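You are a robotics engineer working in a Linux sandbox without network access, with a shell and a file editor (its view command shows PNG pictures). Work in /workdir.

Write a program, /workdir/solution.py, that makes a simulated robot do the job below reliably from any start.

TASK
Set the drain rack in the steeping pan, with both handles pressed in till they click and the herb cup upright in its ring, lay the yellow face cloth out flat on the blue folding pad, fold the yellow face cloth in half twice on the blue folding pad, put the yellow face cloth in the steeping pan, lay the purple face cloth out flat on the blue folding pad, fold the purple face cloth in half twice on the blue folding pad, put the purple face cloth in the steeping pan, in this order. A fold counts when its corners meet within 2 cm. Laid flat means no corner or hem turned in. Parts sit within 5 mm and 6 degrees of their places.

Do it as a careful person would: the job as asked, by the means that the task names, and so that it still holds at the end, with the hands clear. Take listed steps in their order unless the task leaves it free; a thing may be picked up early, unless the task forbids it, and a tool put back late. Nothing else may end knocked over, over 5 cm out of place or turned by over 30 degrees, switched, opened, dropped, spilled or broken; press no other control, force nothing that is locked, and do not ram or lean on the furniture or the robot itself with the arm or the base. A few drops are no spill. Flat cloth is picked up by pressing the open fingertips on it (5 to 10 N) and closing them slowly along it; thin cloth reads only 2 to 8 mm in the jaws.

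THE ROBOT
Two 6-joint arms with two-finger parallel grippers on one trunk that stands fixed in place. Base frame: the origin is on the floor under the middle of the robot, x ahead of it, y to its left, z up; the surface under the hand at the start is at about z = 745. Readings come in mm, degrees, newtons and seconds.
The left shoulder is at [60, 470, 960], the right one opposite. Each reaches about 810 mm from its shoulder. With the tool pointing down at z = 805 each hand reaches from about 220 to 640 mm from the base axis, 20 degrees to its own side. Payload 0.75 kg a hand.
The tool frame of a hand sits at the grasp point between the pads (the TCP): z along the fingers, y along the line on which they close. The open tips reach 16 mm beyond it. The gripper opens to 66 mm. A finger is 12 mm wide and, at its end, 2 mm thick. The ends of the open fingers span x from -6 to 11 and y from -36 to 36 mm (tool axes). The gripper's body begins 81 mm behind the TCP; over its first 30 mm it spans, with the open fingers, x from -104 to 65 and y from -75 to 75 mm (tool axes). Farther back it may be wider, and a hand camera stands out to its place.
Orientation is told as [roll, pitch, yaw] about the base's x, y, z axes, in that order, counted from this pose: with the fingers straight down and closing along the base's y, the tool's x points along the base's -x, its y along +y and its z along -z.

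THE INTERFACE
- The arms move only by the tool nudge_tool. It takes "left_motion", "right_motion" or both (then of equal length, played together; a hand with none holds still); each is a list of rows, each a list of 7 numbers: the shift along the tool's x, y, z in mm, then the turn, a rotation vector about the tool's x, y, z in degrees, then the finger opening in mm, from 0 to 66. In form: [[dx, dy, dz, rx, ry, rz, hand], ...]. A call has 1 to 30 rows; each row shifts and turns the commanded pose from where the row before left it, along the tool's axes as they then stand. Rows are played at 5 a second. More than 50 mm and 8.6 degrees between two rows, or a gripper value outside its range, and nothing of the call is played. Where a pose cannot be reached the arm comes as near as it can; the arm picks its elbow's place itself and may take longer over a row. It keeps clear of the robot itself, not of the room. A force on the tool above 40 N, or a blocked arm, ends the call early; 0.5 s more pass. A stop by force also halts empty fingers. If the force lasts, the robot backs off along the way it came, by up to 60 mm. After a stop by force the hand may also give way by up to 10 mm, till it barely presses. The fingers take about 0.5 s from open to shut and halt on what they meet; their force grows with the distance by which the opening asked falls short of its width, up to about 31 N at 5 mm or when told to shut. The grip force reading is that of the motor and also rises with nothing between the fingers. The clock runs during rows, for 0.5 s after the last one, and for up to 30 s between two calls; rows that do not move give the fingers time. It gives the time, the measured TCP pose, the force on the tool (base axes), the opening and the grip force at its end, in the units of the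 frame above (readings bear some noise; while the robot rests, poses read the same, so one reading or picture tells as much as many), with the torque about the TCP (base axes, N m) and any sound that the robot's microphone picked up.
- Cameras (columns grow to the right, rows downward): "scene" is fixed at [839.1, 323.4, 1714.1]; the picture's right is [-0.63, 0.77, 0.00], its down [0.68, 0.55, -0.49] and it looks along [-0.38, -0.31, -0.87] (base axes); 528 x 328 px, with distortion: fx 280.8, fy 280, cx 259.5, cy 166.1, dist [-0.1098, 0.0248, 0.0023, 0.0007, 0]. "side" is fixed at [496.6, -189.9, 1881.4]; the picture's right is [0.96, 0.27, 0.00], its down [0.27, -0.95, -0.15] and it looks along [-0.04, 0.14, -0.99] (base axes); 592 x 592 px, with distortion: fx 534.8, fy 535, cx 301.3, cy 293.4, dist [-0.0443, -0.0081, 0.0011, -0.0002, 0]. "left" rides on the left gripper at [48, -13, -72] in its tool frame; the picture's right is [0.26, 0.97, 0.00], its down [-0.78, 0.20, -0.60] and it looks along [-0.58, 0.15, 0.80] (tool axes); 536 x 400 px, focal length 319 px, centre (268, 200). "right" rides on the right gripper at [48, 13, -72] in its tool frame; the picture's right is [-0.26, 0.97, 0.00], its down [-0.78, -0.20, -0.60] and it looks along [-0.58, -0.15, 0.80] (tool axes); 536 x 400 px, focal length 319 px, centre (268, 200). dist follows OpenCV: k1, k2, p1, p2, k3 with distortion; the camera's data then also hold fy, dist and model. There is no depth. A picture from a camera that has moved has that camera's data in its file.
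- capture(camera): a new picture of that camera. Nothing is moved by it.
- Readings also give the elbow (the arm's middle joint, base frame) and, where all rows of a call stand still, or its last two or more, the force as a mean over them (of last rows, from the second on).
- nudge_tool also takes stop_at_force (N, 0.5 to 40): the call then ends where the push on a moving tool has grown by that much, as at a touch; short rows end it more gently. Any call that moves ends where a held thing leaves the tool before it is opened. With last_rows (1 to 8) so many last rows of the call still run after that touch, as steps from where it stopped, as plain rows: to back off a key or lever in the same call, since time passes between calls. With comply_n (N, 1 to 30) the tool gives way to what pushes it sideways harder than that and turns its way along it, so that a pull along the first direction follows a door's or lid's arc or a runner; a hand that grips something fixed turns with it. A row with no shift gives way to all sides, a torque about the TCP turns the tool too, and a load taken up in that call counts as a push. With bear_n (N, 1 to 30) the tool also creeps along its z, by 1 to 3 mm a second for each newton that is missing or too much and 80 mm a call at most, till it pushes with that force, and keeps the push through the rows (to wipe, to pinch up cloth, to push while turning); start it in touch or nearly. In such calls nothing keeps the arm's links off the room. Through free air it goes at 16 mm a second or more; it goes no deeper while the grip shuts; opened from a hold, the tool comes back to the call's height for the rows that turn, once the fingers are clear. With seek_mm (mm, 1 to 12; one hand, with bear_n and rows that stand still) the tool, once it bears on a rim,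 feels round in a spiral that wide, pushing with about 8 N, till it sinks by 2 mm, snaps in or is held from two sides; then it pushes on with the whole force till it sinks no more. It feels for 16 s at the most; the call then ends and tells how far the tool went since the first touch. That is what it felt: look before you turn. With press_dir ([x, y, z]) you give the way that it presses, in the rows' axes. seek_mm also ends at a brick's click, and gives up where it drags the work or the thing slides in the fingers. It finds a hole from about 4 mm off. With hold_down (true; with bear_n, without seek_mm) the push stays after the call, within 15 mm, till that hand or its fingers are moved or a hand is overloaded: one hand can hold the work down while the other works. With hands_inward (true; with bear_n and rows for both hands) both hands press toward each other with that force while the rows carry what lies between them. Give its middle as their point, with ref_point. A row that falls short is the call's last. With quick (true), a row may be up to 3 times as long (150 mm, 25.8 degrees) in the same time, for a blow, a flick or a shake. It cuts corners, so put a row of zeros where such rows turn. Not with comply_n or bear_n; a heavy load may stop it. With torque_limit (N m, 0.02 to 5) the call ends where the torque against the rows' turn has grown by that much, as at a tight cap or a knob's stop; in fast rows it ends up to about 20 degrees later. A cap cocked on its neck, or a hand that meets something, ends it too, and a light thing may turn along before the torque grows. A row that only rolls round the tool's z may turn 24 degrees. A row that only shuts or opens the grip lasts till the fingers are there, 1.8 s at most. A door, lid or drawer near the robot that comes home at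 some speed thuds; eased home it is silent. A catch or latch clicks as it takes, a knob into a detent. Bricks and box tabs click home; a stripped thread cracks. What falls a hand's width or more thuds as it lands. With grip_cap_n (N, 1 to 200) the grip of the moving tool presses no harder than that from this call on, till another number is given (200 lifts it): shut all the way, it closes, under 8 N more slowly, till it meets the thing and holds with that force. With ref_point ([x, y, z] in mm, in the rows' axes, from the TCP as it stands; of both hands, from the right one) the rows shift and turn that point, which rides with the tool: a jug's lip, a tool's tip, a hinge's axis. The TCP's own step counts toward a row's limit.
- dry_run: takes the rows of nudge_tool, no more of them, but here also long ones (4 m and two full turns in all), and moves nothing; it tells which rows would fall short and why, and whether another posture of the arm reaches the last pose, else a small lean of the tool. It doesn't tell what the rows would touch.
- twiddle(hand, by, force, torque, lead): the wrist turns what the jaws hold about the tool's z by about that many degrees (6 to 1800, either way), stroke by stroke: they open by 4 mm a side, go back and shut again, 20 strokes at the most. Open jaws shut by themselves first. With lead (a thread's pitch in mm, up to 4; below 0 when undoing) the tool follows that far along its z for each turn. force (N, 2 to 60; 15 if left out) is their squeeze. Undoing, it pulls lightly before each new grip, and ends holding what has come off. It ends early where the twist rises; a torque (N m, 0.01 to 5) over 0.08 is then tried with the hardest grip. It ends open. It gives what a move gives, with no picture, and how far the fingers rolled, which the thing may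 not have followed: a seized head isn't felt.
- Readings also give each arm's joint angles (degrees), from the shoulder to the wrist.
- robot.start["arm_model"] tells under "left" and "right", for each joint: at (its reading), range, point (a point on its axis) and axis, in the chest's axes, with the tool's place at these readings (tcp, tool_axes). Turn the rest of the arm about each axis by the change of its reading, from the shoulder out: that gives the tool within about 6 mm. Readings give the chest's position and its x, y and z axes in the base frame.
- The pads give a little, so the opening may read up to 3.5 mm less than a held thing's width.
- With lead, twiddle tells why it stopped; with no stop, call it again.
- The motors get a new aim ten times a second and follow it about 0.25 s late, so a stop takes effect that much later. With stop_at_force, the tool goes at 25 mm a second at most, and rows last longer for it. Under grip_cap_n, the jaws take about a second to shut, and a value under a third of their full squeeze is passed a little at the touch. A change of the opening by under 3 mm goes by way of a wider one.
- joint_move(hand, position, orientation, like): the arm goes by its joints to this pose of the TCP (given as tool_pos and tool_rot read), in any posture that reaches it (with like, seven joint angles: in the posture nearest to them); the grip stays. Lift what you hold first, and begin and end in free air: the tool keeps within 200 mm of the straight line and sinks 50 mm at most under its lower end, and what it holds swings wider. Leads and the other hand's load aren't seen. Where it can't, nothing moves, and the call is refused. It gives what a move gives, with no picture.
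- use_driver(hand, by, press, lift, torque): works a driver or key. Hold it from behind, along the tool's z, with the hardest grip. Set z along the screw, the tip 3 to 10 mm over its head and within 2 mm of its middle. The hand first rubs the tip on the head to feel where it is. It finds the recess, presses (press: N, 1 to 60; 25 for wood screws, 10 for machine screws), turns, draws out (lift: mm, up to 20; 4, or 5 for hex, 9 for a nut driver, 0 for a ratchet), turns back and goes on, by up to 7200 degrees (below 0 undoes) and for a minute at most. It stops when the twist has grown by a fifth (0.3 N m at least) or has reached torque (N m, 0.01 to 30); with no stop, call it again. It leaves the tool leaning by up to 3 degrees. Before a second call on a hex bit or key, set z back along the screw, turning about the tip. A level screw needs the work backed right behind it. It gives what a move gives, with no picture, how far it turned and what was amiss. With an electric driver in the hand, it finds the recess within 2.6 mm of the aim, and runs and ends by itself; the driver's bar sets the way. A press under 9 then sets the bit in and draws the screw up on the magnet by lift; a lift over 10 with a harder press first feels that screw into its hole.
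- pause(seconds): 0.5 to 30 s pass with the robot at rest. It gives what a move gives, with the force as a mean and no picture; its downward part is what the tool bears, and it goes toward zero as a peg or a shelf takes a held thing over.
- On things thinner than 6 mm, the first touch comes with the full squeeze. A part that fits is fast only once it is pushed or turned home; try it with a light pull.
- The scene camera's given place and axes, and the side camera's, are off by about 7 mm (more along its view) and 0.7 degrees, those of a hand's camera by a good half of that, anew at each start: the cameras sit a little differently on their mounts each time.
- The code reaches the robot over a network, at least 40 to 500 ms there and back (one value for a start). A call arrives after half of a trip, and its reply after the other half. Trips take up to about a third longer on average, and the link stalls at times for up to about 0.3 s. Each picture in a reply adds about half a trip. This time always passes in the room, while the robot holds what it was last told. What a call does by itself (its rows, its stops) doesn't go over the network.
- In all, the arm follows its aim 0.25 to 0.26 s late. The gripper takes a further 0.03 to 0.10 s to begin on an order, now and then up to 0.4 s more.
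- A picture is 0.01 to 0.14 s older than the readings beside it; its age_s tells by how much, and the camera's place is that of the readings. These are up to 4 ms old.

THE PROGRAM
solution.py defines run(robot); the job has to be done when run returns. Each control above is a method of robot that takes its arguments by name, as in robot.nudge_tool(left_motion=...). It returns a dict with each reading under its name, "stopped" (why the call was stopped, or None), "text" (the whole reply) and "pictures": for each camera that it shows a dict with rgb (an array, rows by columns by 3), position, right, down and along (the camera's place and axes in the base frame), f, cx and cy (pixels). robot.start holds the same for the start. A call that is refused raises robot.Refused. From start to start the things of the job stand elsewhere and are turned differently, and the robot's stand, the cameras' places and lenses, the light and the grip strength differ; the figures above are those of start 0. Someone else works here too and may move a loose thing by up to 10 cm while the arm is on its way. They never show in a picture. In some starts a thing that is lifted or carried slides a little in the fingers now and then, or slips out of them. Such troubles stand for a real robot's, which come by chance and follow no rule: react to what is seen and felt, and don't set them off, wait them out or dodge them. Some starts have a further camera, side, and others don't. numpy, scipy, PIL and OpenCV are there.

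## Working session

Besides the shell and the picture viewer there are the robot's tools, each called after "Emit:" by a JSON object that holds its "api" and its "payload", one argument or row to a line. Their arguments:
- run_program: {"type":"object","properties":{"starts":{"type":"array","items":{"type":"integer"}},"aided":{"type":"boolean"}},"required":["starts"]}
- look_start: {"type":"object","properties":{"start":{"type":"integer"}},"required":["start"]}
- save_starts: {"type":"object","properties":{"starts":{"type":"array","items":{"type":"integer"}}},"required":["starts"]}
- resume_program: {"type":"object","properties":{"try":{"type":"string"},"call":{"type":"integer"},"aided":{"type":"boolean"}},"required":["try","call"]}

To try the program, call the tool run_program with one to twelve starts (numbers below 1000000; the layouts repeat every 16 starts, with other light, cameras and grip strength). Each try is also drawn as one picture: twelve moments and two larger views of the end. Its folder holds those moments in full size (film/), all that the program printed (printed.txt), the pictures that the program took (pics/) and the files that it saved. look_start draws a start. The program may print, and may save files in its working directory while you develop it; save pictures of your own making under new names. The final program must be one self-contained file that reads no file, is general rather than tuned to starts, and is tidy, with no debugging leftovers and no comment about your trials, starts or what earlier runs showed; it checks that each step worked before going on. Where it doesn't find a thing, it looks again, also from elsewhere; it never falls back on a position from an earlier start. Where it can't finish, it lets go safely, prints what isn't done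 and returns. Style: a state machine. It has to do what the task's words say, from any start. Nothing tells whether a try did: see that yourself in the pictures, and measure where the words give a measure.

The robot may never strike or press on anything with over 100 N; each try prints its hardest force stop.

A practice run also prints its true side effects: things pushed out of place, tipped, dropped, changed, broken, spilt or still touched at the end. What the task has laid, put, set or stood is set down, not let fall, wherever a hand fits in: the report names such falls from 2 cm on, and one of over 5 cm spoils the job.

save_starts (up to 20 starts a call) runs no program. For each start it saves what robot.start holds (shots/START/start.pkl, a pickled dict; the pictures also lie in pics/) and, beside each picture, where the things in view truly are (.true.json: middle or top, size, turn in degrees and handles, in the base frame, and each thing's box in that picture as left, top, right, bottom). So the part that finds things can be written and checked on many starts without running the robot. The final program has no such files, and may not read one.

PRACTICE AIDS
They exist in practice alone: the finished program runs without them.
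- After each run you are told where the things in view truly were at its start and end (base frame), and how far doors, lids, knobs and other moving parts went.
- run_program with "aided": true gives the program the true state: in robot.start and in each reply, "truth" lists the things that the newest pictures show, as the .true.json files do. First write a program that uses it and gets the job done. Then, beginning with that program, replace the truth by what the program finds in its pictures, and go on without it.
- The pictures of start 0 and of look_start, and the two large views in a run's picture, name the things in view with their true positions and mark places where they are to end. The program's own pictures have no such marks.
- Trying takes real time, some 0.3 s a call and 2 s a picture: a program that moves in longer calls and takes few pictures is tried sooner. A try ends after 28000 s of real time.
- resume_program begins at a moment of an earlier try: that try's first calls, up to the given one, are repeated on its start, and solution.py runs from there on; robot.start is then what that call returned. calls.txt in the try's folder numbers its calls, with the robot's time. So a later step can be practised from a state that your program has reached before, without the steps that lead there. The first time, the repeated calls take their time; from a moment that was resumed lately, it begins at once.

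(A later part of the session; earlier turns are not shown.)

View /workdir/tmp/a.png

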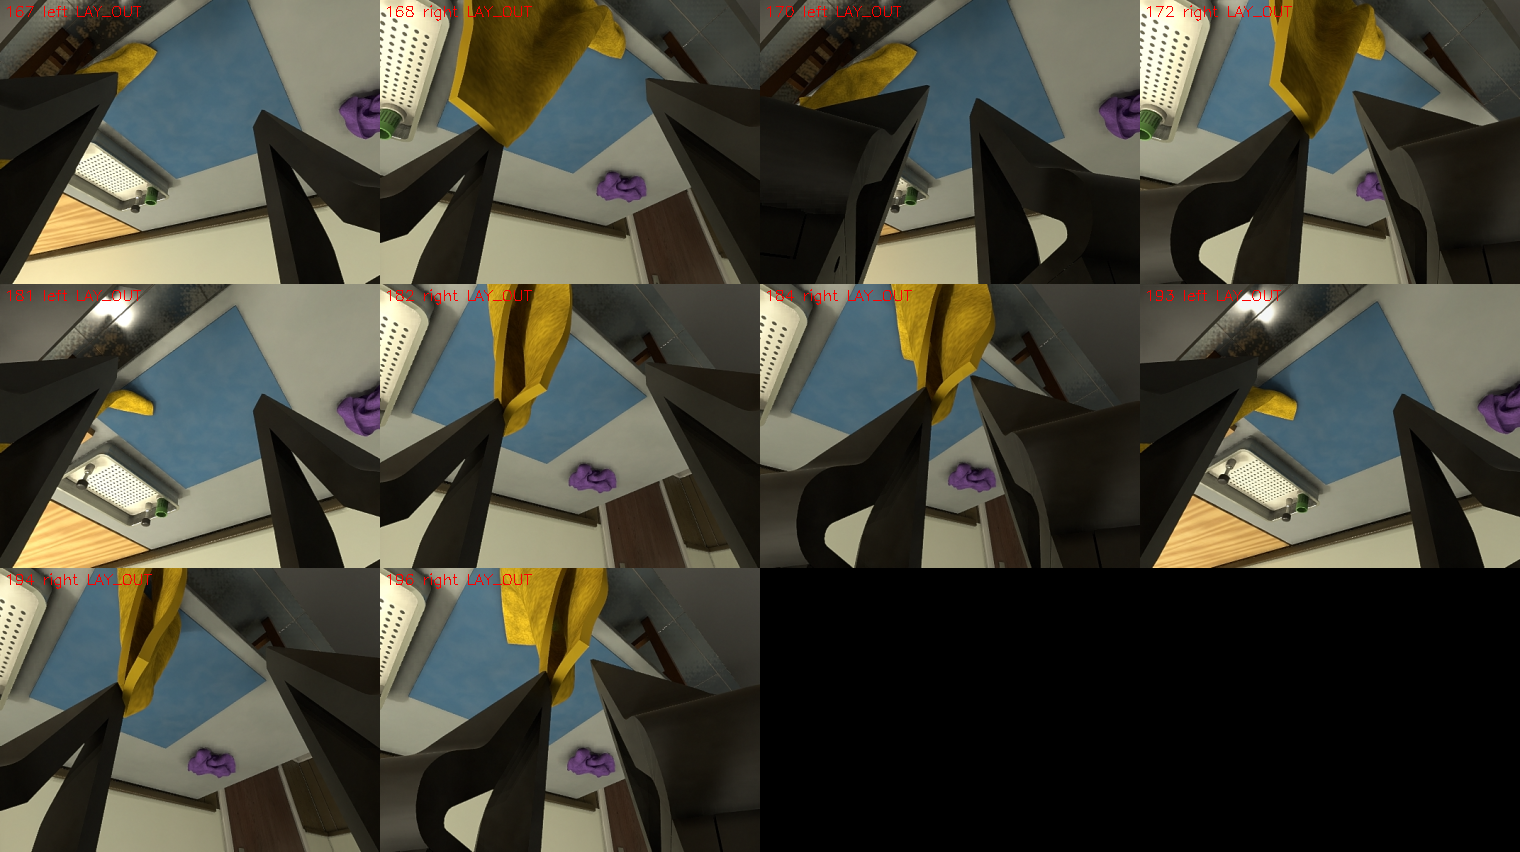

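```bash
cd /workdir && grep -l "out of reach, app" runs/028_*/dev.log runs/027_*/dev.log; f=$(grep -l "# 234 nudge_tool 468.1" runs/028_*/dev.log); grep -n -B8 -A3 "# 234 nudge_tool 468.1" $f | cut -c1-250; f=$(grep -l "# 252 nudge_tool 419.0" runs/028_*/dev.log); echo $f; grep -n -B3 -A3 "# 252 nudge_tool 419.0" $f | cut -c1-250; grep -n "row_to\|\.play(" src/*.py | cut -c1-60
```

```text
runs/028_start86/dev.log
runs/028_start88/dev.log
runs/028_start90/dev.log
runs/028_start92/dev.log
runs/027_start73/dev.log
runs/027_start74/dev.log
runs/027_start81/dev.log
62-> stroke [219] t=442.8 real=646
63-  K l {'k_press': 3, 'k_inset': array([32., 32.])} want [7.0, -2.0] z 9.4 [0.0, 0.0, 0.0] [-1.0, 3.0, 5.0] [8.0, 0.0, -1.0] [-11.0, 18.0, 6.0] [10.0, -1.0, -2.0] [-15.0, 30.0, 7.0]
64-  K r {'k_press': 3, 'k_inset': array([32., 32.])} want [4.0, 3.0] z 7.4 [0.0, 0.0, 0.0] [8.0, 7.0, -1.0] [6.0, 0.0, -1.0] [-9.0, -16.0, 7.0] [7.0, 1.0, -2.0] [-8.0, -24.0, 9.0] [9.0, 2.0, -2.0] [-8.0, -28.0, 11.0]
65-I [229] EVEN_HEM area 51 flat False unseen 0 [[293, -171], [429, -139], [427, 127], [290, 84]] [7, 0, 0, 0]
66-  C  [[297, -161, 752], [291, -169, 763], [284, 95, 765], [302, 109, 756]] sides [14, 264, 24, 270] open 0.5 top 772.0
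67-  N hem err [[-8, 3], [-1, -3], [2, 2], [-11, -2]] true [[-6, -8], [-13, 256], [5, 270]] wide 278 278
68-STATE FOLD_TWICE 232
69-> fold_twice [232] t=462.4 real=682
70:   # 234 nudge_tool 468.1 None ["left hand out of reach, approached as far as the arm can: row 2 (row 2: the arm can't take that pose from this posture; short by 4.0 mm and 1.0 degrees)"]
71-   # 238 nudge_tool 476.0 None ["left hand out of reach, approached as far as the arm can: row 2 (row 2: the arm can't take that pose from this posture; short by 6.0 mm and 2.0 degrees)"]
72-  P l scoop skew 0 roll 0 spot [358.7, 95.9] az 17 span 54 lean 12 off [-0.0, 0.5, -2.3] F [-2.0, 3.0, 16.0] shut [1.3, -4.3, -6.8] jaw 2.5
73-SETBACK fold_twice the pinch caught one layer only
runs/028_start86/dev.log
61-> fold_twice [241] t=397.5 real=610
62-  P l scoop skew 0 roll 0 spot [378.3, 144.9] az 11 span 54 lean 12 off [2.5, 2.4, 2.4] F [-5.0, 4.0, 13.0] shut [4.4, -0.9, -4.1] jaw 3.9
63-  N mid err [[-18, 14], [1, -2], [-2, 1], [-17, 4]] true [[-16, 2], [-43, 269], [-23, 274]] wide 274 279
64:   # 252 nudge_tool 419.0 None ["left hand out of reach, approached as far as the arm can: row 2 (row 2: the arm can't take that pose from this posture; short by 13.0 mm and 5.0 degrees)"]
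65-  E l [402.0, -54.5, 787.6] err [1.6, -1.0, 6.6] F [-7.0, 13.0, -0.0] way 0 tilt 23 3.5
66-  C fold_twice_held [[335, -83, 759], [337, -90, 779], [354, -75, 779], [351, -86, 753]] sides [21, 22, 28, 17] open 0.25 top 812.0
67-STATE EVEN_CORNERS 256
src/25_body.py:88:    def row_to(self, command, opening):
src/25_body.py:180:        rows = {hand: [hand.row_to(comman
src/25_body.py:182:        stopped = self.play(rows, **optio
src/25_body.py:210:        return self.play({hand: [hand.row
src/75_cloth.py:234:            if not body.play({hand: [han
src/75_cloth.py:263:            rows[hand] = [hand.row_to(co
src/75_cloth.py:264:        if self.body.play(rows):
```

Emit:
{"api": "save_starts", "payload": {
  "starts": [105]
}}

```text
shots/105: start.pkl, pics/000_scene.true.json, pics/000_right.true.json, pics/000_left.true.json, pics/000_side.true.json
```

```bash
cd /workdir && ls && wc -l src/* && cat src/25_body.py
```

```text
__pycache__
cl
dev.py
dv.py
ex.sh
exp
fake.py
lg
pics
py
runs
shots
solution.py
src
src_027
src_028
start0
tmp
   120 src/10_base.py
    54 src/20_kin.py
   224 src/25_body.py
   157 src/30_rack_vision.py
    75 src/35_colour.py
   106 src/40_calib.py
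   171 src/45_parts.py
    46 src/50_grasp.py
   327 src/60_assembly.py
   126 src/70_cloth_vision.py
    59 src/72_weave.py
   645 src/75_cloth.py
   218 src/80_job.py
  2328 total


# ---------------------------------------------------------------- moving

OPEN = 66.0
FINGER_TIP = vec(7.7, 33.4, 17.0)
TIP_MIDDLE = vec(3.5, 0.0, 16.5)
FRICTION = vec(0.18, 1.15, 0.62, 0.2, 0.33, 0.28)
LONGEST = 582.0


class Hand:
    """One arm: what it reads, what it was told, and where it truly is."""

    def __init__(self, side, start):
        self.side = side
        self.sign = 1 if side == "left" else -1
        self.shoulder = vec(*start["arm_model"][side]["point"][1]) + start["chest position"]
        self.errors = np.zeros(len(ERROR_SPREAD))
        self.friction = FRICTION.copy()
        self.droop = vec(0, -0.25, -0.1, 0, 0.05, 0)
        self.way = np.zeros(6)
        self.take(start)
        self.command = self.reading
        self.mount = self.reading.inverse() @ Picture(start["pictures"][side]).pose
        self.asked = min(self.opening, OPEN)
        self.goal = self.pose

    def take(self, reply):
        angles = Rotation.from_euler("xyz", reply[self.side + "_tool_rot"], degrees=True)
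        self.reading = Pose(reply[self.side + "_tool_pos"], angles.as_matrix() @ FINGERS_DOWN)
        self.opening = float(reply[self.side + "_opening"])
        self.force = vec(*reply.get(self.side + "_mean force", reply[self.side + "_ft_force"]))

    @property
    def pose(self):
        return true_tool(self.shoulder, self.reading, self.errors)

    def reading_for(self, pose):
        reading = pose
        for _ in range(4):
            found = true_tool(self.shoulder, reading, self.errors)
            reading = Pose(reading.p + pose.p - found.p, pose.R @ found.R.T @ reading.R)
        return reading

    def stretch(self, pose):
        """How far the wrist would be from the shoulder."""
        return norm(pose.p - HAND_LENGTH * pose.R[:, 2] - self.shoulder)

    def margin(self, pose):
        """How far a pose lies inside what the arm does with ease, in mm or degrees; below zero it lies outside."""
        points, axes = arm_frames(self.shoulder, pose)
        bend = angle_about(axes[4], axes[3], axes[5])
        return min(LONGEST - self.stretch(pose), norm((points[3] - self.shoulder)[:2]) - 150, bend - 20, 118 - bend,
                   120 - abs(angle_about(axes[3], axes[1], axes[4])), 160 - abs(angle_about(axes[5], axes[4], pose.R[:, 1])))

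    def balls(self, pose=None):
        """Rows of centre and radius that together enclose the arm."""
        pose = pose or self.pose
        shoulder, _, elbow, wrist = arm_frames(self.shoulder, pose)[0][:4]
        links = np.vstack([np.linspace(shoulder, elbow, 8), np.linspace(elbow, wrist, 8), np.linspace(wrist, pose.p, 7)[:4]])
        half = self.opening / 2
        gripper = np.array([(2, side * (half + flare), z, radius) for side in (-1, 1)
                            for flare, z, radius in ((1, 11, 9), (7, 0, 12), (12, -15, 17), (17, -35, 24), (10, -65, 36))]
                           + [(48, 0, -72, 36), (-70, 0, -96, 42), (0, 45, -96, 42), (0, -45, -96, 42)])
        return np.vstack([np.column_stack([links, np.full(len(links), 52.0)]),
                          np.column_stack([pose.apply(gripper[:, :3]), gripper[:, 3]])])

    @property
    def tips(self):
        return self.pose.apply(TIP_MIDDLE)

    def within_reach(self, pose):
        """The pose, drawn level toward the shoulder as far as the arm is too short for it."""
        wrist = pose.p - HAND_LENGTH * pose.R[:, 2] - self.shoulder
        excess = norm(wrist[:2]) - math.sqrt(max((LONGEST + 3) ** 2 - wrist[2] ** 2, 0))
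        return pose.shifted(-max(excess, 0) * unit(wrist * (1, 1, 0)))

    def between(self, a, b, count):
        """Poses from one to another; the tool swings about the upright the way that its wrist can go."""
        facings = [bearing(np.cross(pose.R[:, 1], UP)) for pose in (a, b)]
        outward = [bearing(pose.p - self.shoulder) for pose in (a, b)]
        swing = wrap(facings[1] - outward[1]) - wrap(facings[0] - outward[0]) + wrap(outward[1] - outward[0])
        unswung = Pose(b.p, turn(-UP * swing) @ b.R)
        poses = [(a.toward(unswung, share), share) for share in np.linspace(0, 1, count + 1)[1:]]
        return [Pose(pose.p, turn(UP * swing * share) @ pose.R) for pose, share in poses]

    def row_to(self, command, opening):
        step = self.command.inverse() @ command
        shift, spin = step.p, rotvec(step.R)
        shift, spin = shift * min(1, 49.5 / max(norm(shift), 1)), spin * min(1, 8.5 / max(norm(spin), 1))
        self.command = self.command @ Pose(shift, turn(spin))
        self.asked = float(np.clip(opening, 0, OPEN))
        return [*map(float, shift), *map(float, spin), self.asked]

    def commands(self, poses, ease):
        """Commands that lead each joint by its friction, and at last let it rest where it is wanted."""
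        result, before = [], self.reading
        for pose in poses:
            wanted = self.reading_for(pose)
            steps = joint_steps(self.shoulder, before, wanted)
            if np.abs(steps).max() > 0.02 or not result:
                self.way = np.clip(steps / 0.08, -1, 1)
            result.append(swung(self.shoulder, wanted, self.droop + self.friction * self.way))
            before = wanted
        self.goal = poses[-1]
        return result + ([result[-1], swung(self.shoulder, before, self.droop)] if ease else [])

    def learn(self):
        """After a free move, correct each joint's lead by what it fell short."""
        short = np.clip(joint_steps(self.shoulder, self.reading, self.reading_for(self.goal)), -1, 1)
        self.droop = np.clip(self.droop + 0.4 * short, -2.5, 2.5)
        self.friction = np.clip(self.friction + 0.3 * short * self.way, 0.3 * FRICTION, 2 * FRICTION)

    def aim(self, point, lean, toward=0.0, twist=0.0):
        """Tool axes at a point: leant away from the shoulder, that lean swung by toward, the tool turned by twist."""
        outward = bearing(point - self.shoulder)
        return turn(heading(outward + toward + 90) * -lean) @ turn(UP * (outward + twist)) @ FINGERS_DOWN

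    def viewpoint(self, point, distance, lean=0.0, toward=0.0, twist=0.0):
        """A pose from which the camera sees a point between the fingertips, leant more if the arm is too short."""
        sight = unit(TIP_MIDDLE - self.mount.p)
        while True:
            R = self.aim(point, lean, toward, twist)
            pose = Pose(point - R @ (self.mount.p + sight * distance), R)
            if self.stretch(pose) < LONGEST - 10 or lean > 60:
                return pose
            lean, toward = lean + 2, toward * 0.95


class Body:
    """Both arms and the cameras."""

    def __init__(self, robot):
        self.robot = robot
        self.left, self.right = Hand("left", robot.start), Hand("right", robot.start)
        self.hands = (self.left, self.right)
        self.fixed = [name for name in ("scene", "side") if name in robot.start["pictures"]]
        self.heard = ""

    def gap(self, poses):
        """The room left between the arms when they take these poses."""
        a, b = (hand.balls(poses.get(hand)) for hand in self.hands)
        return float((np.linalg.norm(a[:, None, :3] - b[:, :3], axis=2) - a[:, 3:] - b[:, 3]).min())

    def other(self, hand):
        return self.right if hand is self.left else self.left

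    def play(self, rows, **options):
        """Play rows for each hand named; tells why they were stopped, if they were."""
        for first in range(0, len(next(iter(rows.values()))), 30):
            motions = {hand.side + "_motion": part[first:first + 30] for hand, part in rows.items()}
            reply = self.robot.nudge_tool(**motions, **options)
            self.heard += reply["text"]
            for hand in self.hands:
                hand.take(reply)
                if hand.side + " hand out of reach" in reply["text"]:
                    hand.command = swung(hand.shoulder, hand.reading, hand.droop + 0.5 * hand.friction * hand.way)
                    hand.goal = hand.pose
            if reply["stopped"]:
                for hand in rows:
                    hand.command, hand.goal = hand.reading, hand.pose
                return reply["stopped"]
        return None

    def travel(self, ways, speed=170.0, spin=30.0, opening=None, ease=True, free=True, **options):
        """Lead each hand through its poses; the hands keep in step."""
        starts = {hand: hand.pose for hand in ways}
        tracks = {hand: [] for hand in ways}
        for leg in range(max(map(len, ways.values()))):
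            ends = {hand: way[min(leg, len(way) - 1)] for hand, way in ways.items()}
            seconds = 0.2
            for hand in ways:
                first = hand.between(starts[hand], ends[hand], 4)[0]
                seconds = max(seconds, 4 * norm(first.p - starts[hand].p) / speed,
                              4 * norm(rotvec(first.R @ starts[hand].R.T)) / spin)
            for hand in ways:
                tracks[hand] += map(hand.within_reach, hand.between(starts[hand], ends[hand], math.ceil(5 * seconds)))
            starts = ends
        rows = {hand: [hand.row_to(command, hand.asked if opening is None else opening)
                       for command in hand.commands(track, ease)] for hand, track in tracks.items()}
        stopped = self.play(rows, **options)
        if ease and free and not stopped:
            for hand in ways:
                hand.learn()
        return stopped

    def go(self, hand, *poses, **options):
        return self.travel({hand: poses}, **options)

    def settle(self, goals, within=1.0, tries=3):
        """Repeat the last bit of a free move until the hands are where they should be."""
        for _ in range(tries):
            off = {hand: [pose] for hand, pose in goals.items() if norm((hand.pose.p - pose.p) * (1, 1, 0.3)) > within}
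            if not off:
                break
            self.travel(off)

    def reset(self, hand, pose):
        """Go to a pose in free air by the joints, which also tells the command exactly."""
        command = hand.reading_for(pose)
        angles = Rotation.from_matrix(command.R @ FINGERS_DOWN).as_euler("xyz", degrees=True)
        reply = self.robot.joint_move(hand=hand.side, position=command.p.tolist(), orientation=angles.tolist())
        for each in self.hands:
            each.take(reply)
        hand.command, hand.goal = (hand.reading, hand.pose) if reply["stopped"] else (command, pose)

    def grip(self, hands, opening, seconds=0.2, **options):
        count = max(1, round(5 * seconds))
        return self.play({hand: [hand.row_to(hand.command, width) for width in np.linspace(hand.asked, opening, count + 1)[1:]]
                          for hand in hands}, **options)

    def look(self, source):
        """A new picture from a hand or a fixed camera, placed in the true frame."""
        if isinstance(source, str):
            picture = Picture(self.robot.capture(camera=source)["pictures"][source])
            picture.tool = None
        else:
            picture = Picture(self.robot.capture(camera=source.side)["pictures"][source.side])
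            source.reading = picture.reading = picture.pose @ source.mount.inverse()
            picture.tool, picture.opening = source.pose, source.opening
            picture.pose = picture.tool @ true_mount(source.mount, source.errors)
        picture.balls = np.vstack([hand.balls() for hand in self.hands if hand is not source])
        return picture
```

```bash
cd /workdir && cat src/75_cloth.py
```

```text
# ---------------------------------------------------------------- pinching and carrying a cloth

LAYER, FLAP = 6.0, 26.0
HEM_SHIFT, SECOND_BEND = vec(0.0, -12.0), 22.5
END_PINCHES = ((54.0, 32.0, 5.0, 0.0, 5.0), (66.0, 24.0, 5.0, 0.0, 11.0), (54.0, 32.0, 7.0, 3.0, 13.0))
AFTER_FOLD, AFTER_STROKE = vec(0, 0, 1, 1), vec(0, 0.65, 0.8, 1)
STRAIGHT_UP = (np.zeros(3), 0)


def at_tips(point, R):
    return Pose(point - R @ TIP_MIDDLE, R)


def holding(hand, point, azimuth, lean=10.0):
    """The shut fingertips at a point, leant away from the shoulder by at least so much and as far as reach asks."""
    twist = wrap(azimuth - bearing(point - hand.shoulder))
    lean = min(lean, 0.28 * (norm((point - hand.shoulder)[:2]) - 200))
    steepest = min(38 + 0.4 * max(point[2] - PAD_Z - 10, 0), 68)
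    while True:
        pose = at_tips(point, hand.aim(point, lean, 0, twist))
        if hand.stretch(pose) < LONGEST - 20 or lean >= steepest:
            return pose
        lean += 2


def laying(point, azimuth, way, roll, lean=10.0):
    """The shut fingertips at a point, pointing back against a level way by roll degrees."""
    return at_tips(point, turn(np.cross(UP, way) * roll) @ tilted(azimuth, lean))


def turnover(start, end, rise):
    """Points over which a hem is turned; they end in a shallow glide, which keeps the upper layer taut."""
    span = end - level(start, end[2])
    return [end - span * (1 - share) + UP * rise * height
            for share, height in ((0.08, 0.6), (0.25, 1), (0.45, 1), (0.68, 0.5), (0.85, 0.17), (1, 0))]


def holds(hand):
    return hand.asked < 1 and hand.opening > 0.7


def widest(points):
    """The greatest level distance between two of the points."""
    return max(norm((a - b)[:2]) for a, b in itertools.combinations(points, 2))


def pressing_way(hand, pose):
    """Where a soft arm has to aim, for each mm of press, to push straight down."""
    return -UP - 0.7 * unit((pose.p - hand.shoulder) * (1, 1, 0))


def easiest_lean(hand, pose_for):
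    """The cost and the pose of the lean that strains the arm least."""
    options = []
    for lean in range(-20, 39, 4):
        pose = pose_for(lean)
        strain = hand.stretch(pose) - LONGEST
        options.append((0.25 * abs(lean - 12) + 0.5 * max(strain + 40, 0) + 20 * max(strain + 4, 0), lean, pose))
    return min(options, key=lambda option: option[0])


class Pinch:
    """A way to take up cloth: the outer fingertip stands at a point, the inner one a span farther in and raised by a roll.

    With an advance, the outer fingertip slides that far in under the hems before the fingers shut."""

    def __init__(self, hand, point, inward, span, roll, press, advance=0.0):
        across = np.cross(inward, UP)
        self.hand, self.inward, self.span, self.press, self.advance = hand, inward, span, press, advance
        self.azimuth = bearing(across * np.sign(across @ (point - hand.shoulder)))
        outer_tip = vec(FINGER_TIP[0], -np.sign(heading(self.azimuth + 90) @ inward) * span / 2, FINGER_TIP[2])

        def pose_for(lean):
            R = turn(across * roll) @ tilted(self.azimuth, lean)
            return Pose(point - R @ outer_tip, R)

        self.cost, self.lean, self.pose = easiest_lean(hand, pose_for)
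        self.spot = self.pose.apply(TIP_MIDDLE)


class CornerPinch(Pinch):
    """A pinch beside a corner, with the outer fingertip so far inside the outline; below zero it stands beyond the hem."""

    def __init__(self, hand, patch, corner, azimuth, span, inside, z):
        over_hem = inside < 0
        across, inward = heading(azimuth), heading(azimuth + 90)
        inward = -inward * np.sign(inward @ corner.outward)
        spots = patch.cells[np.linalg.norm(patch.cells - corner.point, axis=1) < 66 + inside]
        outer, inner = (np.array([patch.depth(spots + side * span / 2 * inward + edge * across) for edge in (-5, 5)]) for side in (-1, 1))
        if over_hem:
            footing = np.minimum(inner.min(0), 10) - np.abs(outer.max(0) - inside)
        else:
            footing = np.minimum(np.minimum(inner, outer).min(0), inside)
        best = np.argmax(2 * footing - np.linalg.norm(spots - corner.point, axis=1))
        super().__init__(hand, level(spots[best], z) - span / 2 * inward, inward, span, 5 * over_hem, 6.0)
        self.corner, self.over_hem = corner, over_hem
        self.anchor = self.spot if over_hem else self.spot + inward * span / 2
        self.tab = FLAP if over_hem else (self.anchor - corner.point) @ inward


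class Laundry:
    """Lays a cloth out, folds it and puts it in the pan."""

    def __init__(self, body, pad, colour, shelf, posts):
        self.body, self.pad, self.colour, self.shelf, self.posts = body, pad, colour, shelf, posts
        self.place, self.patch, self.pictures, self.hung, self.layered = None, None, {}, 0.0, False
        self.hangs, self.misses, self.best, self.idle, self.dice = 0, 0, 0.0, 0, np.random.default_rng(0)
        self.dropped, self.skews, self.rejects = pad.p, {}, 0

    def ground(self, point):
        """The height of what the cloth lies on."""
        if np.all(np.abs(self.shelf.inverse().apply(point)[:2]) < RIM_INNER):
            return self.shelf.p[2]
        return PAD_Z if np.all(np.abs(self.pad.inverse().apply(point)[:2]) < PAD_HALF) else TABLE_Z

    def rough_place(self):
        patch = Patch([self.body.look(name) for name in self.body.fixed[-1:]], self.colour, 765)
        return patch.middle if patch.found else None

    def inspect(self, distance=480.0):
        """Look from above until the cloth's whole outline has been seen."""
        body, pictures = self.body, []
        target = self.rough_place() if self.place is None else self.place
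        for attempt in range(4):
            if target is None:
                break
            near = [hand for hand in body.hands if norm((target - hand.shoulder)[:2]) < 800]
            ways = {hand: [parked(hand)] for hand in body.hands}
            for hand in near:
                lean = np.clip((norm((target - hand.shoulder)[:2]) - 520) / 7, -28, 14)
                point = level(target, PAD_Z) + vec(0, hand.sign * (480 - distance) / 2, 0)
                ways[hand] = [hand.viewpoint(point, distance - 80 * (len(near) == 1), lean, 0, (0, 25, -25, 0)[attempt])]
            body.travel(ways, speed=220, spin=38, opening=OPEN)
            self.pictures = {hand: body.look(hand) for hand in near}
            pictures += self.pictures.values()
            patch = Patch(pictures, self.colour)
            if attempt == 0 and self.patch is not None:
                self.check_fingers(patch)
            if patch.found and (len(patch.unseen) < 6 or attempt == 3):
                self.patch, self.place = patch, patch.middle
                return patch
            target = (patch.middle + patch.unseen.mean(0)) / 2 if patch.found else self.rough_place()
        self.place = None
        raise Setback(f"the {self.colour} cloth was not seen")

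    def check_fingers(self, patch):
        """Cloth that shows at a fingertip, and moves in the picture when the finger does, has stayed on it."""
        for hand, picture in self.pictures.items():
            before = colour_field(picture, self.colour)
            tips = picture.project(picture.tool.apply(FINGER_TIP * [[1, -1, 1], [1, 1, 1]]))
            beside = (tips[:, None] + circle(np.zeros(3), 16)[:, :2]).reshape(-1, 2)
            lying = (patch.depth(picture.at_height(beside, CLOTH_Z)) > 0) & (len(self.pictures) > 1 and patch.area > 16000)
            if ((sample(before, beside) > 0.3) & ~lying).sum() < 4:
                continue
            self.body.grip([hand], 20, 0.8)
            after = colour_field(self.body.look(hand), self.colour)
            if (before * after < -0.3).sum() > 1200:
                self.pull_free(hand)
                raise Setback(f"the {self.colour} cloth stayed on a fingertip")

    def pull_free(self, hand):
        """Trail the cloth over the pad, hold it down with the other hand, and draw this one away."""
        body, other, azimuth = self.body, self.body.other(hand), -hand.sign * 90
        start, pin, end = (vec(410, hand.sign * y, PAD_Z + z) for y, z in ((-110, 270), (-45, 10), (140, 20)))
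        body.travel({hand: [holding(hand, vec(380, hand.sign * 100, PAD_Z + 370), azimuth, 35)], other: [parked(other)]})
        body.go(hand, holding(hand, start, azimuth, 35), holding(hand, end, azimuth, 30), speed=130)
        pressing = holding(other, pin, -azimuth, 25)
        body.go(other, pressing.shifted(UP * 70), pressing, speed=120, opening=30, free=False)
        self.bear_down({other: pressing}, {other: 9})
        body.go(hand, hand.pose.shifted(vec(0, hand.sign * 150, 90)), speed=70, free=False)
        body.go(other, other.pose.shifted(UP * 90), speed=120)
        self.place, self.hung = pin, 0.0

    def allows(self, plan):
        return plan.cost < 200 and plan.hand.margin(plan.pose) > 0 and clearance(plan.pose.shifted(UP * 12), plan.span, np.add(self.posts, (0, 0, 12, 0))) > -3

    def pinches(self, hand, corner, liking):
        """The pinches that a hand can make at a corner, the best first; after misses, of the other kind and turned otherwise."""
        outward, plans = bearing(corner.point - hand.shoulder), []
        if norm((corner.point - hand.shoulder)[:2]) > 740:
            return []
        span, inside = min(44 + 4 * self.misses, 56), 18 if self.layered else (-6, 5)[self.misses % 2]
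        for twist in range(-85, 86, 10):
            plan = CornerPinch(hand, self.patch, corner, outward + twist, span, inside, max(self.ground(corner.point), PAD_Z))
            plan.cost += liking(plan.azimuth) + 0.05 * abs(twist) + self.dice.uniform(0, 8 * self.misses)
            plans.append(plan)
        return sorted(filter(self.allows, plans), key=lambda plan: plan.cost)

    def pinch_pair(self, left, right):
        """Pinches at two corners for both hands at once, closing across the line between them; None if there are none."""
        toward = bearing(right.point - left.point)
        plans = [self.pinches(hand, corner, lambda azimuth: 0.5 * abs(wrap(azimuth - wish)))[:8]
                 for hand, corner, wish in zip(self.body.hands, (left, right), (toward, toward + 180))]
        for pair in sorted(itertools.product(*plans), key=lambda pair: pair[0].cost + pair[1].cost):
            if self.body.gap({plan.hand: plan.pose for plan in pair}) > 20:
                return pair
        return None

    def bear_down(self, aims, presses):
        """Go down until each hand stays behind its aim by its press, in mm."""
        downs = {hand: pressing_way(hand, aim) for hand, aim in aims.items()}
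        lacks = presses
        for _ in range(3):
            aims = {hand: aims[hand].shifted(lack * downs[hand]) for hand, lack in lacks.items()}
            if not aims or self.body.travel({hand: [aim] for hand, aim in aims.items()}, speed=40, free=False, ease=False):
                break
            lacks = {hand: presses[hand] - (hand.pose.p[2] - aim.p[2]) for hand, aim in aims.items()}
            lacks = {hand: lack for hand, lack in lacks.items() if lack > 2.5}

    def pinch(self, *plans):
        """Press the open fingertips down, shut them slowly, and lift a little."""
        body = self.body
        high = 16 if self.patch.area < 0.45 * SIDE ** 2 and isinstance(plans[0], CornerPinch) else 6
        ways = {hand: [parked(hand)] * 2 for hand in body.hands}
        ways.update({plan.hand: [plan.pose.shifted(UP * 70), plan.pose.shifted(UP * (high + 14))] for plan in plans})
        for plan in plans:
            plan.hand.asked = plan.span
        body.travel(ways, speed=200, spin=38)
        body.travel({plan.hand: [plan.pose.shifted(UP * high)] for plan in plans}, speed=60, free=False)
        aims = {}
        for plan in plans:
            off = plan.hand.tips - plan.spot
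            top = max(min(self.ground(plan.spot) - PAD_Z, 0), off[2] - high - 3)
            aims[plan.hand] = plan.pose.shifted(UP * top - off * (0.5, 0.5, 0) * (top <= 0))
        for share in (1.0, 0.7, 0.4):
            self.bear_down(aims, {plan.hand: plan.press * share for plan in plans})
            self.pressed = {plan.hand: (plan.hand.tips - plan.spot, plan.hand.force) for plan in plans}
            slides = {plan.hand: [plan.hand.goal.shifted(plan.inward * plan.advance)] for plan in plans if plan.advance > 1 and share == 1}
            if slides:
                body.travel(slides, speed=25, free=False, ease=False)
            steps = [*np.linspace(1, 0, round(max(hand.asked for hand in aims) / 5.5) + 2)[1:], 0, 0]
            if not body.play({hand: [hand.row_to(hand.command.shifted(-0.1 * UP), width) for width in np.multiply(steps, hand.asked)] for hand in aims}, grip_cap_n=self.cap):
                break
            for hand in aims:
                hand.asked, aims[hand] = hand.opening, hand.pose
        else:
            body.grip(aims, 0, 1.0)
        self.shut_at = {hand: hand.tips for hand in aims}
        body.travel({hand: [hand.pose.shifted(UP * 22)] for hand in aims}, speed=70, free=False, ease=False)
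        self.misses = 0 if all(map(holds, aims)) else self.misses + 1
        if self.misses:
            raise Setback("the pinch caught no cloth")
        self.layered = False

    def carry(self, ways, **options):
        """Move with the cloth; a stop that leaves it in the fingers is tried once more."""
        if self.body.travel(ways, **options) and all(map(holds, ways)):
            ahead = min(int(np.argmin([norm(pose.p - hand.pose.p) for pose in way])) for hand, way in ways.items())
            self.body.travel({hand: way[ahead:] for hand, way in ways.items()}, **dict(options, speed=70, spin=20))
        if not all(map(holds, ways)):
            raise Setback("the cloth slipped out of the fingers")

    def let_go(self, exits, width=58.0):
        """Open the hands and rise. An exit tells the level way to leave by, and which finger stays: 1 the rear one, -1 the front one."""
        rows, widths = {}, np.linspace(0, width, 5)[1:]
        for hand, (way, still) in exits.items():
            closing = hand.pose.R[:, 1] * np.sign(hand.pose.R[:, 1] @ way) * still
            poses = [hand.pose.shifted(closing * max(each - hand.opening, 0) / 2 + UP * 0.2 * step) for step, each in enumerate(widths)]
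            poses += [poses[-1].shifted(way * share + UP * rise) for share, rise in ((0.33, 3), (0.67, 7), (1, 14), (1.1, 40), (1.1, 70), (1.1, 100))]
            commands = hand.commands([hand.within_reach(pose) for pose in poses], False)
            rows[hand] = [hand.row_to(command, each) for command, each in zip(commands, [*widths, *[width] * 6])]
        if self.body.play(rows):
            self.body.grip(exits, width, 0.4)
            self.body.travel({hand: [hand.pose.shifted(UP * 90)] for hand in exits}, speed=130, ease=False)

    def recover(self):
        """After a setback: lower whatever is still held, and let go."""
        held = {hand: level(hand.tips, PAD_Z + 25) for hand in self.body.hands if holds(hand)}
< truncated lines 271-404 >
...6 * skew - 2 * roll
            plan.skew, plan.roll = skew, roll
            plans.append(plan)
        best = min(filter(self.allows, plans), key=lambda plan: plan.cost, default=None)
        if best is None:
            raise Setback("the far corners are out of reach")
        return best

    def from_above(self, corners):
        """Pictures taken straight over corners, each given with the ways inward from it."""
        R = tilted(0, -13)
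        self.body.travel({hand: [Pose(corner + 10 * axes.sum(0) + UP * 200 - R @ hand.mount.p, R)]
                          for hand, (corner, axes) in corners.items()}, speed=220, spin=38, opening=OPEN)
        return {hand: self.body.look(hand) for hand in corners}

    def from_beside(self, corners):
        """The lowest layer's corners, as they show from low down and outside; None for one that does not."""
        ways = {}
        for hand, (corner, axes) in corners.items():
            inward = unit(axes.sum(0))
            R = tilted(bearing(inward) - 15 * hand.sign, 8)
            ways[hand] = [Pose(level(corner, PAD_Z + 114) - 215 * inward - R @ hand.mount.p, R)]
        self.body.travel(ways, speed=200, spin=38, opening=OPEN)
        return {hand: outline_corner(self.body.look(hand), self.colour, level(corner, CLOTH_Z), axes)
                for hand, (corner, axes) in corners.items()}

    def place_lower(self, hand, lower, seen, above, axes, overhang):
        """Move a lower corner to where it showed. Cloth above that overhangs it by more may hide it, and only sets a bound."""
        if seen is not None:
            seen = seen + self.skews.get(hand, 0)
            moves = axes @ (seen - self.corners[lower])
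            self.corners[lower] += np.where((axes @ (seen - above) < overhang) | (moves > 0), moves, 0) @ axes

    def ends(self):
        """For each end of the first fold: the hand there, its upper and its lower corner, and the ways inward."""
        return (self.body.left, 2, 3, self.axes * [[1], [-1]]), (self.body.right, 1, 0, self.axes)

    def learn_corners(self):
        """Note where the corners of the flat cloth lie, and the pattern beside them."""
        body, flat = self.body, np.array([corner.point for corner in self.patch.quad()])
        leftward = unit(flat[3] + flat[2] - flat[0] - flat[1])
        self.corners, self.axes = flat, np.array([np.cross(leftward, UP), leftward])
        pictures = list(self.pictures.values())
        lowers = {hand: (flat[lower], axes) for hand, _, lower, axes in self.ends()}
        beside, near = self.from_beside(lowers), self.from_above(lowers)
        body.travel({hand: [hand.viewpoint(flat[upper] + 30 * (axes[1] - axes[0]), 270, 10)]
                     for hand, upper, _, axes in self.ends()}, speed=220, spin=38)
        pictures += [*near.values(), *map(body.look, body.hands)]
        self.swatches = {k: Swatch(pictures, self.colour, flat[k], np.array([unit(flat[j] - flat[k]) for j in (k ^ 1, 3 - k)]))
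                         for k in (1, 2, 3)}
        for hand, _, lower, axes in self.ends():
            seen = outline_corner(near[hand], self.colour, flat[lower], axes)
            if seen is not None and norm(seen - flat[lower]) < 10:
                flat[lower] = seen
            if beside[hand] is not None and norm(beside[hand] - flat[lower]) < 12:
                self.skews[hand] = flat[lower] - beside[hand]

    def fold_once(self):
        """Lay the far hem on the near one, a little toward the right: the second fold takes that up again."""
        self.learn_corners()
        flat, (away, leftward) = self.corners, self.axes
        plans = [self.hem_pinch(hand, flat[upper], axes[1], -away) for hand, upper, _, axes in self.ends()]
        self.pinch(*plans)
        ways, aside = {}, (flat[0] + flat[3] - flat[1] - flat[2]) @ leftward / 2 + HEM_SHIFT[1]
        for plan, (hand, _, lower, axes) in zip(plans, self.ends()):
            shut, flap = self.shut_at[hand], 15 if hand.opening < 3.2 else 33
            end = shut + away * ((flat[lower] - shut) @ away + flap) + leftward * (aside + hand.sign)
            points = turnover(shut, level(end, PAD_Z + 21), 60)
            azimuths = bearing(axes[1]) + wrap(plan.azimuth - bearing(axes[1])) * vec(1, 0.6, 0.2, 0, 0, 0)
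            ways[hand] = [holding(hand, point, azimuth, 20) for point, azimuth in zip(points, azimuths)]
        self.set_down(ways, {hand: STRAIGHT_UP for hand in ways})
        self.place = (flat[0] + flat[3]) / 2 + away * SIDE / 4

    k_press, k_inset, k_open, cap = 3.0, vec(32, 32), 18.0, 200

    def stroke(self, strokes, layers):
        """Slide the upper cloth under the lightly pressed fingertips. A stroke is a corner, the ways inward from it, and a shift."""
        body, poses = self.body, {}
        for hand, (corner, axes, _) in strokes.items():
            point = level(corner + self.k_inset @ axes, PAD_Z + layers * LAYER)
            poses[hand] = holding(hand, point, bearing(point - hand.shoulder), 0)
        ways = {hand: [poses[hand].shifted(UP * rise) for rise in (70, 14)] if hand in poses else [parked(hand)] for hand in body.hands}
        body.travel(ways, speed=190, spin=38, opening=self.k_open)
        self.bear_down(poses, dict.fromkeys(poses, self.k_press))
        self.stroked = {hand: [(hand.tips, hand.force)] for hand in poses}
        ends = {hand: hand.pose.shifted(shift + 2 * unit(shift)) for hand, (*_, shift) in strokes.items()}
        aims = {hand: end.shifted(self.k_press * pressing_way(hand, end)) for hand, end in ends.items()}
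        for _ in range(3):
            if not aims or body.travel({hand: [aim] for hand, aim in aims.items()}, speed=30, free=False, ease=False):
                break
            [self.stroked[hand].append((hand.tips, hand.force)) for hand in aims]
            lacks = {hand: level(ends[hand].p - hand.pose.p, 0) for hand in aims}
            aims = {hand: aims[hand].shifted(lack) for hand, lack in lacks.items() if norm(lack) > 2.5}
        body.travel({hand: [hand.pose.shifted(UP * rise) for rise in (12, 60)] for hand in poses}, speed=80, free=False, ease=False)

    def place_upper(self, upper, pictures, axes):
        """Move an upper corner to where its pattern shows; False if it does not."""
        found = self.swatches[upper].find(pictures, self.corners[upper], axes)
        if found is not None:
            self.corners[upper] = found
        return found is not None

    def first_gaps(self):
        """How far the left and the right upper corner lie off the lower ones, away and leftward; None if they do not show."""
        corners = self.corners
        for _, upper, lower, axes in self.ends():
            corners[upper] = level(corners[lower], CLOTH_Z + 11)
            if not self.place_upper(upper, self.pictures.values(), axes):
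                return None
        above = self.from_above({hand: (corners[upper], axes) for hand, upper, _, axes in self.ends()})
        beside = self.from_beside({hand: (corners[lower], axes) for hand, _, lower, axes in self.ends()})
        hem = self.axes[1] @ (corners[3] - corners[0])
        for hand, upper, lower, axes in self.ends():
            corners[0] += self.axes[1] * (self.axes[1] @ (corners[3] - corners[0]) - hem)
            self.place_upper(upper, [above[hand]], axes)
            self.place_lower(hand, lower, beside[hand], corners[upper], axes, 9)
        return np.array([self.axes @ (corners[upper] - corners[lower]) for _, upper, lower, _ in self.ends()])

    def even_hem(self, errors):
        """Stroke the upper corners of the first fold back by their errors, where they lie on the lower layer."""
        strokes = {}
        for (hand, upper, lower, axes), error in zip(self.ends(), errors):
            overhang = np.maximum(axes @ (self.corners[lower] - self.corners[upper]), 0)
            strokes[hand] = (self.corners[upper] + overhang @ axes, axes, -error @ self.axes)
        self.stroke(strokes, 2)

    def edge_point(self, a, b, share):
        """The point of the outline at a share of the way from one corner to the next, and the way inward from there."""
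        along = unit(b.point - a.point)
        inward, point = np.cross(UP, along), a.point + share * (b.point - a.point)
        offsets = self.patch.rim - point
        beside = (np.abs(offsets @ along) < 8) & (np.abs(offsets @ inward) < 40)
        return level(point + inward * (offsets[beside] @ inward).min(initial=20), PAD_Z), inward

    f_first, f_creep, f_aim = 0, 5.0, 2.0

    def fold_twice(self):
        """Draw the strip to where the left hand reaches all of it, and lay its left end on the right one."""
        body, hand, quad = self.body, self.body.left, self.patch.quad()
        point, inward = self.edge_point(quad[2], quad[3], 0.55)
        *manner, flap = END_PINCHES[(self.f_first + self.rejects) % len(END_PINCHES)]
        plan = Pinch(hand, point - 4 * inward, inward, *manner)
        self.rejects += 1
        self.pinch(plan)
        if not 3.0 < hand.opening < 5.6:
            raise Setback("the pinch did not catch just the two layers")
        self.rejects = 0
        corners, shut, (away, leftward) = self.corners, self.shut_at[hand], self.axes
        beside = away @ (shut - corners[3])
        inner = self.axes @ (corners[2] - corners[3]) * (1, -1) - (0, SECOND_BEND)
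        draw = leftward * np.clip(-85 - corners[1][1], 0, 130)
        self.carry({hand: [at_tips(shut + draw + UP * 24, plan.pose.R)]}, speed=70, free=False)
        corners += draw
        end, before = {body.right: (corners[1], self.axes)}, corners[1].copy()
        self.place_upper(1, self.from_above(end).values(), self.axes)
        corners[0] += corners[1] - before
        self.place_lower(body.right, 0, self.from_beside(end)[body.right], corners[1], self.axes, 9)
        body.go(body.right, parked(body.right), speed=220, spin=38)
        corners[0] -= leftward * self.f_creep
        corners[3] = level(corners[:2].mean(0) - inner / 2 @ self.axes + self.f_aim * leftward, CLOTH_Z + 3 * LAYER)
        corners[2] = corners[3] + inner @ self.axes
        end = level(corners[3] + away * (beside - 2) + leftward * flap, PAD_Z + 32)
        poses = []
        for point in turnover(shut + draw, end, 55):
            options = [laying(point, bearing(away), -leftward, -roll, 20) for roll in range(10, 57, 2)]
            poses.append(next((pose for pose in options if hand.stretch(pose) < LONGEST - 12), options[-1]))
        self.set_down({hand: poses}, {hand: (-leftward, 1)})
        self.place, self.shares = corners[1] + (away + leftward) * SIDE / 4, AFTER_FOLD

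    def second_gap(self):
        """The greatest distance between the four corners. The two in between follow the outer ones, and fill the outline."""
        hand, corners, axes, before = self.body.right, self.corners, self.axes, self.corners.copy()
        if self.breadth(self.patch) > SIDE / 2 + 30 or not self.place_upper(3, self.pictures.values(), axes):
            return math.inf
        picture = self.from_above({hand: (corners[3] - 6 * axes.sum(0), axes)})[hand]
        self.place_upper(3, [picture], axes)
        outline = self.outline = outline_corner(picture, self.colour, corners[3] - UP * LAYER, axes)
        if outline is None:
            return math.inf
        self.place_lower(hand, 0, self.from_beside({hand: (corners[0], axes)})[hand], outline, axes, 8)
        moves = corners - before
        corners[1:3] += moves[0] + self.shares[1:3, None] * (moves[3] - moves[0])
        for axis in axes:
            inside = (corners - outline) @ axis
            shifts = np.maximum(-inside[1:3], 0)
            shifts[inside[1:3].argmin()] -= max(inside.min() - 2, 0)
            corners[1:3] += shifts[:, None] * axis
        return widest(corners)

    @staticmethod
    def breadth(patch):
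        return max(cv2.minAreaRect(patch.rim[:, :2].astype(np.float32))[1])

    def best_stroke(self):
        """The shift of the top corner that brings all four closest together, and their greatest distance then."""
        shifts = [vec(x, y) @ self.axes for x in range(-16, 17, 2) for y in range(-20, 21, 2)]
        gaps = [widest(self.corners + AFTER_STROKE[:, None] * shift) for shift in shifts]
        best = np.argmin(gaps + 0.1 * np.linalg.norm(shifts, axis=1))
        return shifts[best], gaps[best]

    def even_corners(self, shift):
        self.shares = AFTER_STROKE
        self.stroke({self.body.right: (self.corners[3], self.axes, shift)}, 4)

    # ---- putting it in the pan

    st_roll, st_press, st_short, st_high, st_still, st_lay = 24.0, 3.5, 10.0, 20.0, 0.4, 24.0

    def scoop(self):
        """Slide a finger under all four hems of the open end, and lift that end."""
        hand, quad = self.body.right, self.patch.quad()
        point, inward = self.edge_point(quad[0], quad[1], 0.25)
        start = point - 5 * inward
        advance = np.clip((self.corners[0] - start) @ inward - self.st_short, 0, 8)
        self.shares = AFTER_STROKE
        plan = Pinch(hand, start, inward, OPEN, self.st_roll, self.st_press, advance)
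        self.pinch(plan)
        self.carry({hand: [at_tips(self.shut_at[hand] + 12 * inward + UP * 60, plan.pose.R)]}, speed=70)
        return plan

    def stow(self):
        """Take the folded cloth by its open end and lay it on the rack."""
        hand, plan = self.body.right, self.scoop()
        shut, inward, middle = self.shut_at[hand], plan.inward, np.mean([corner.point for corner in self.patch.quad()], 0)
        swing = turn(UP * wrap(bearing(self.shelf.R[:, 0]) - plan.azimuth, 90))
        floor, way = self.shelf.p, swing @ inward
        last = floor + swing @ level(shut - middle, 0) + way * 8 + UP * self.st_high
        drop, high = SIDE / 2 - 15, PAD_Z + SIDE / 2 + 110
        first, R = level(last + way * 105, floor[2]), plan.pose.R
        lying = turn(np.cross(inward, UP) * (self.st_lay - self.st_roll)) @ R
        self.carry({hand: [at_tips(level(shut + inward * 25, PAD_Z + drop), R), at_tips(level(shut + inward * 35, high), R),
                           at_tips(level(first, high), swing @ R), at_tips(first + UP * (drop + 15), swing @ R)]}, speed=110)
        self.carry({hand: [at_tips(level(last + way * 45, floor[2] + 0.6 * drop), swing @ R), at_tips(last, swing @ lying)]},
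                   speed=70, free=False)
        self.let_go({hand: (-20 * self.st_still * way, self.st_still)}, 62)
        self.corners = (self.corners - level(shut, PAD_Z)) @ swing.T + level(last, floor[2])
        self.place, self.axes = floor, self.axes @ swing.T

    def lies_in_pan(self):
        """True if the cloth lies on the rack, and no corner of it stands out."""
        patch = Patch(self.pictures.values(), self.colour, self.shelf.p[2] + 2 * LAYER)
        return patch.found and self.breadth(patch) < SIDE / 2 + 19 and np.all(np.abs(self.shelf.inverse().apply(patch.rim)[:, :2]) < RIM_INNER + 4)
```

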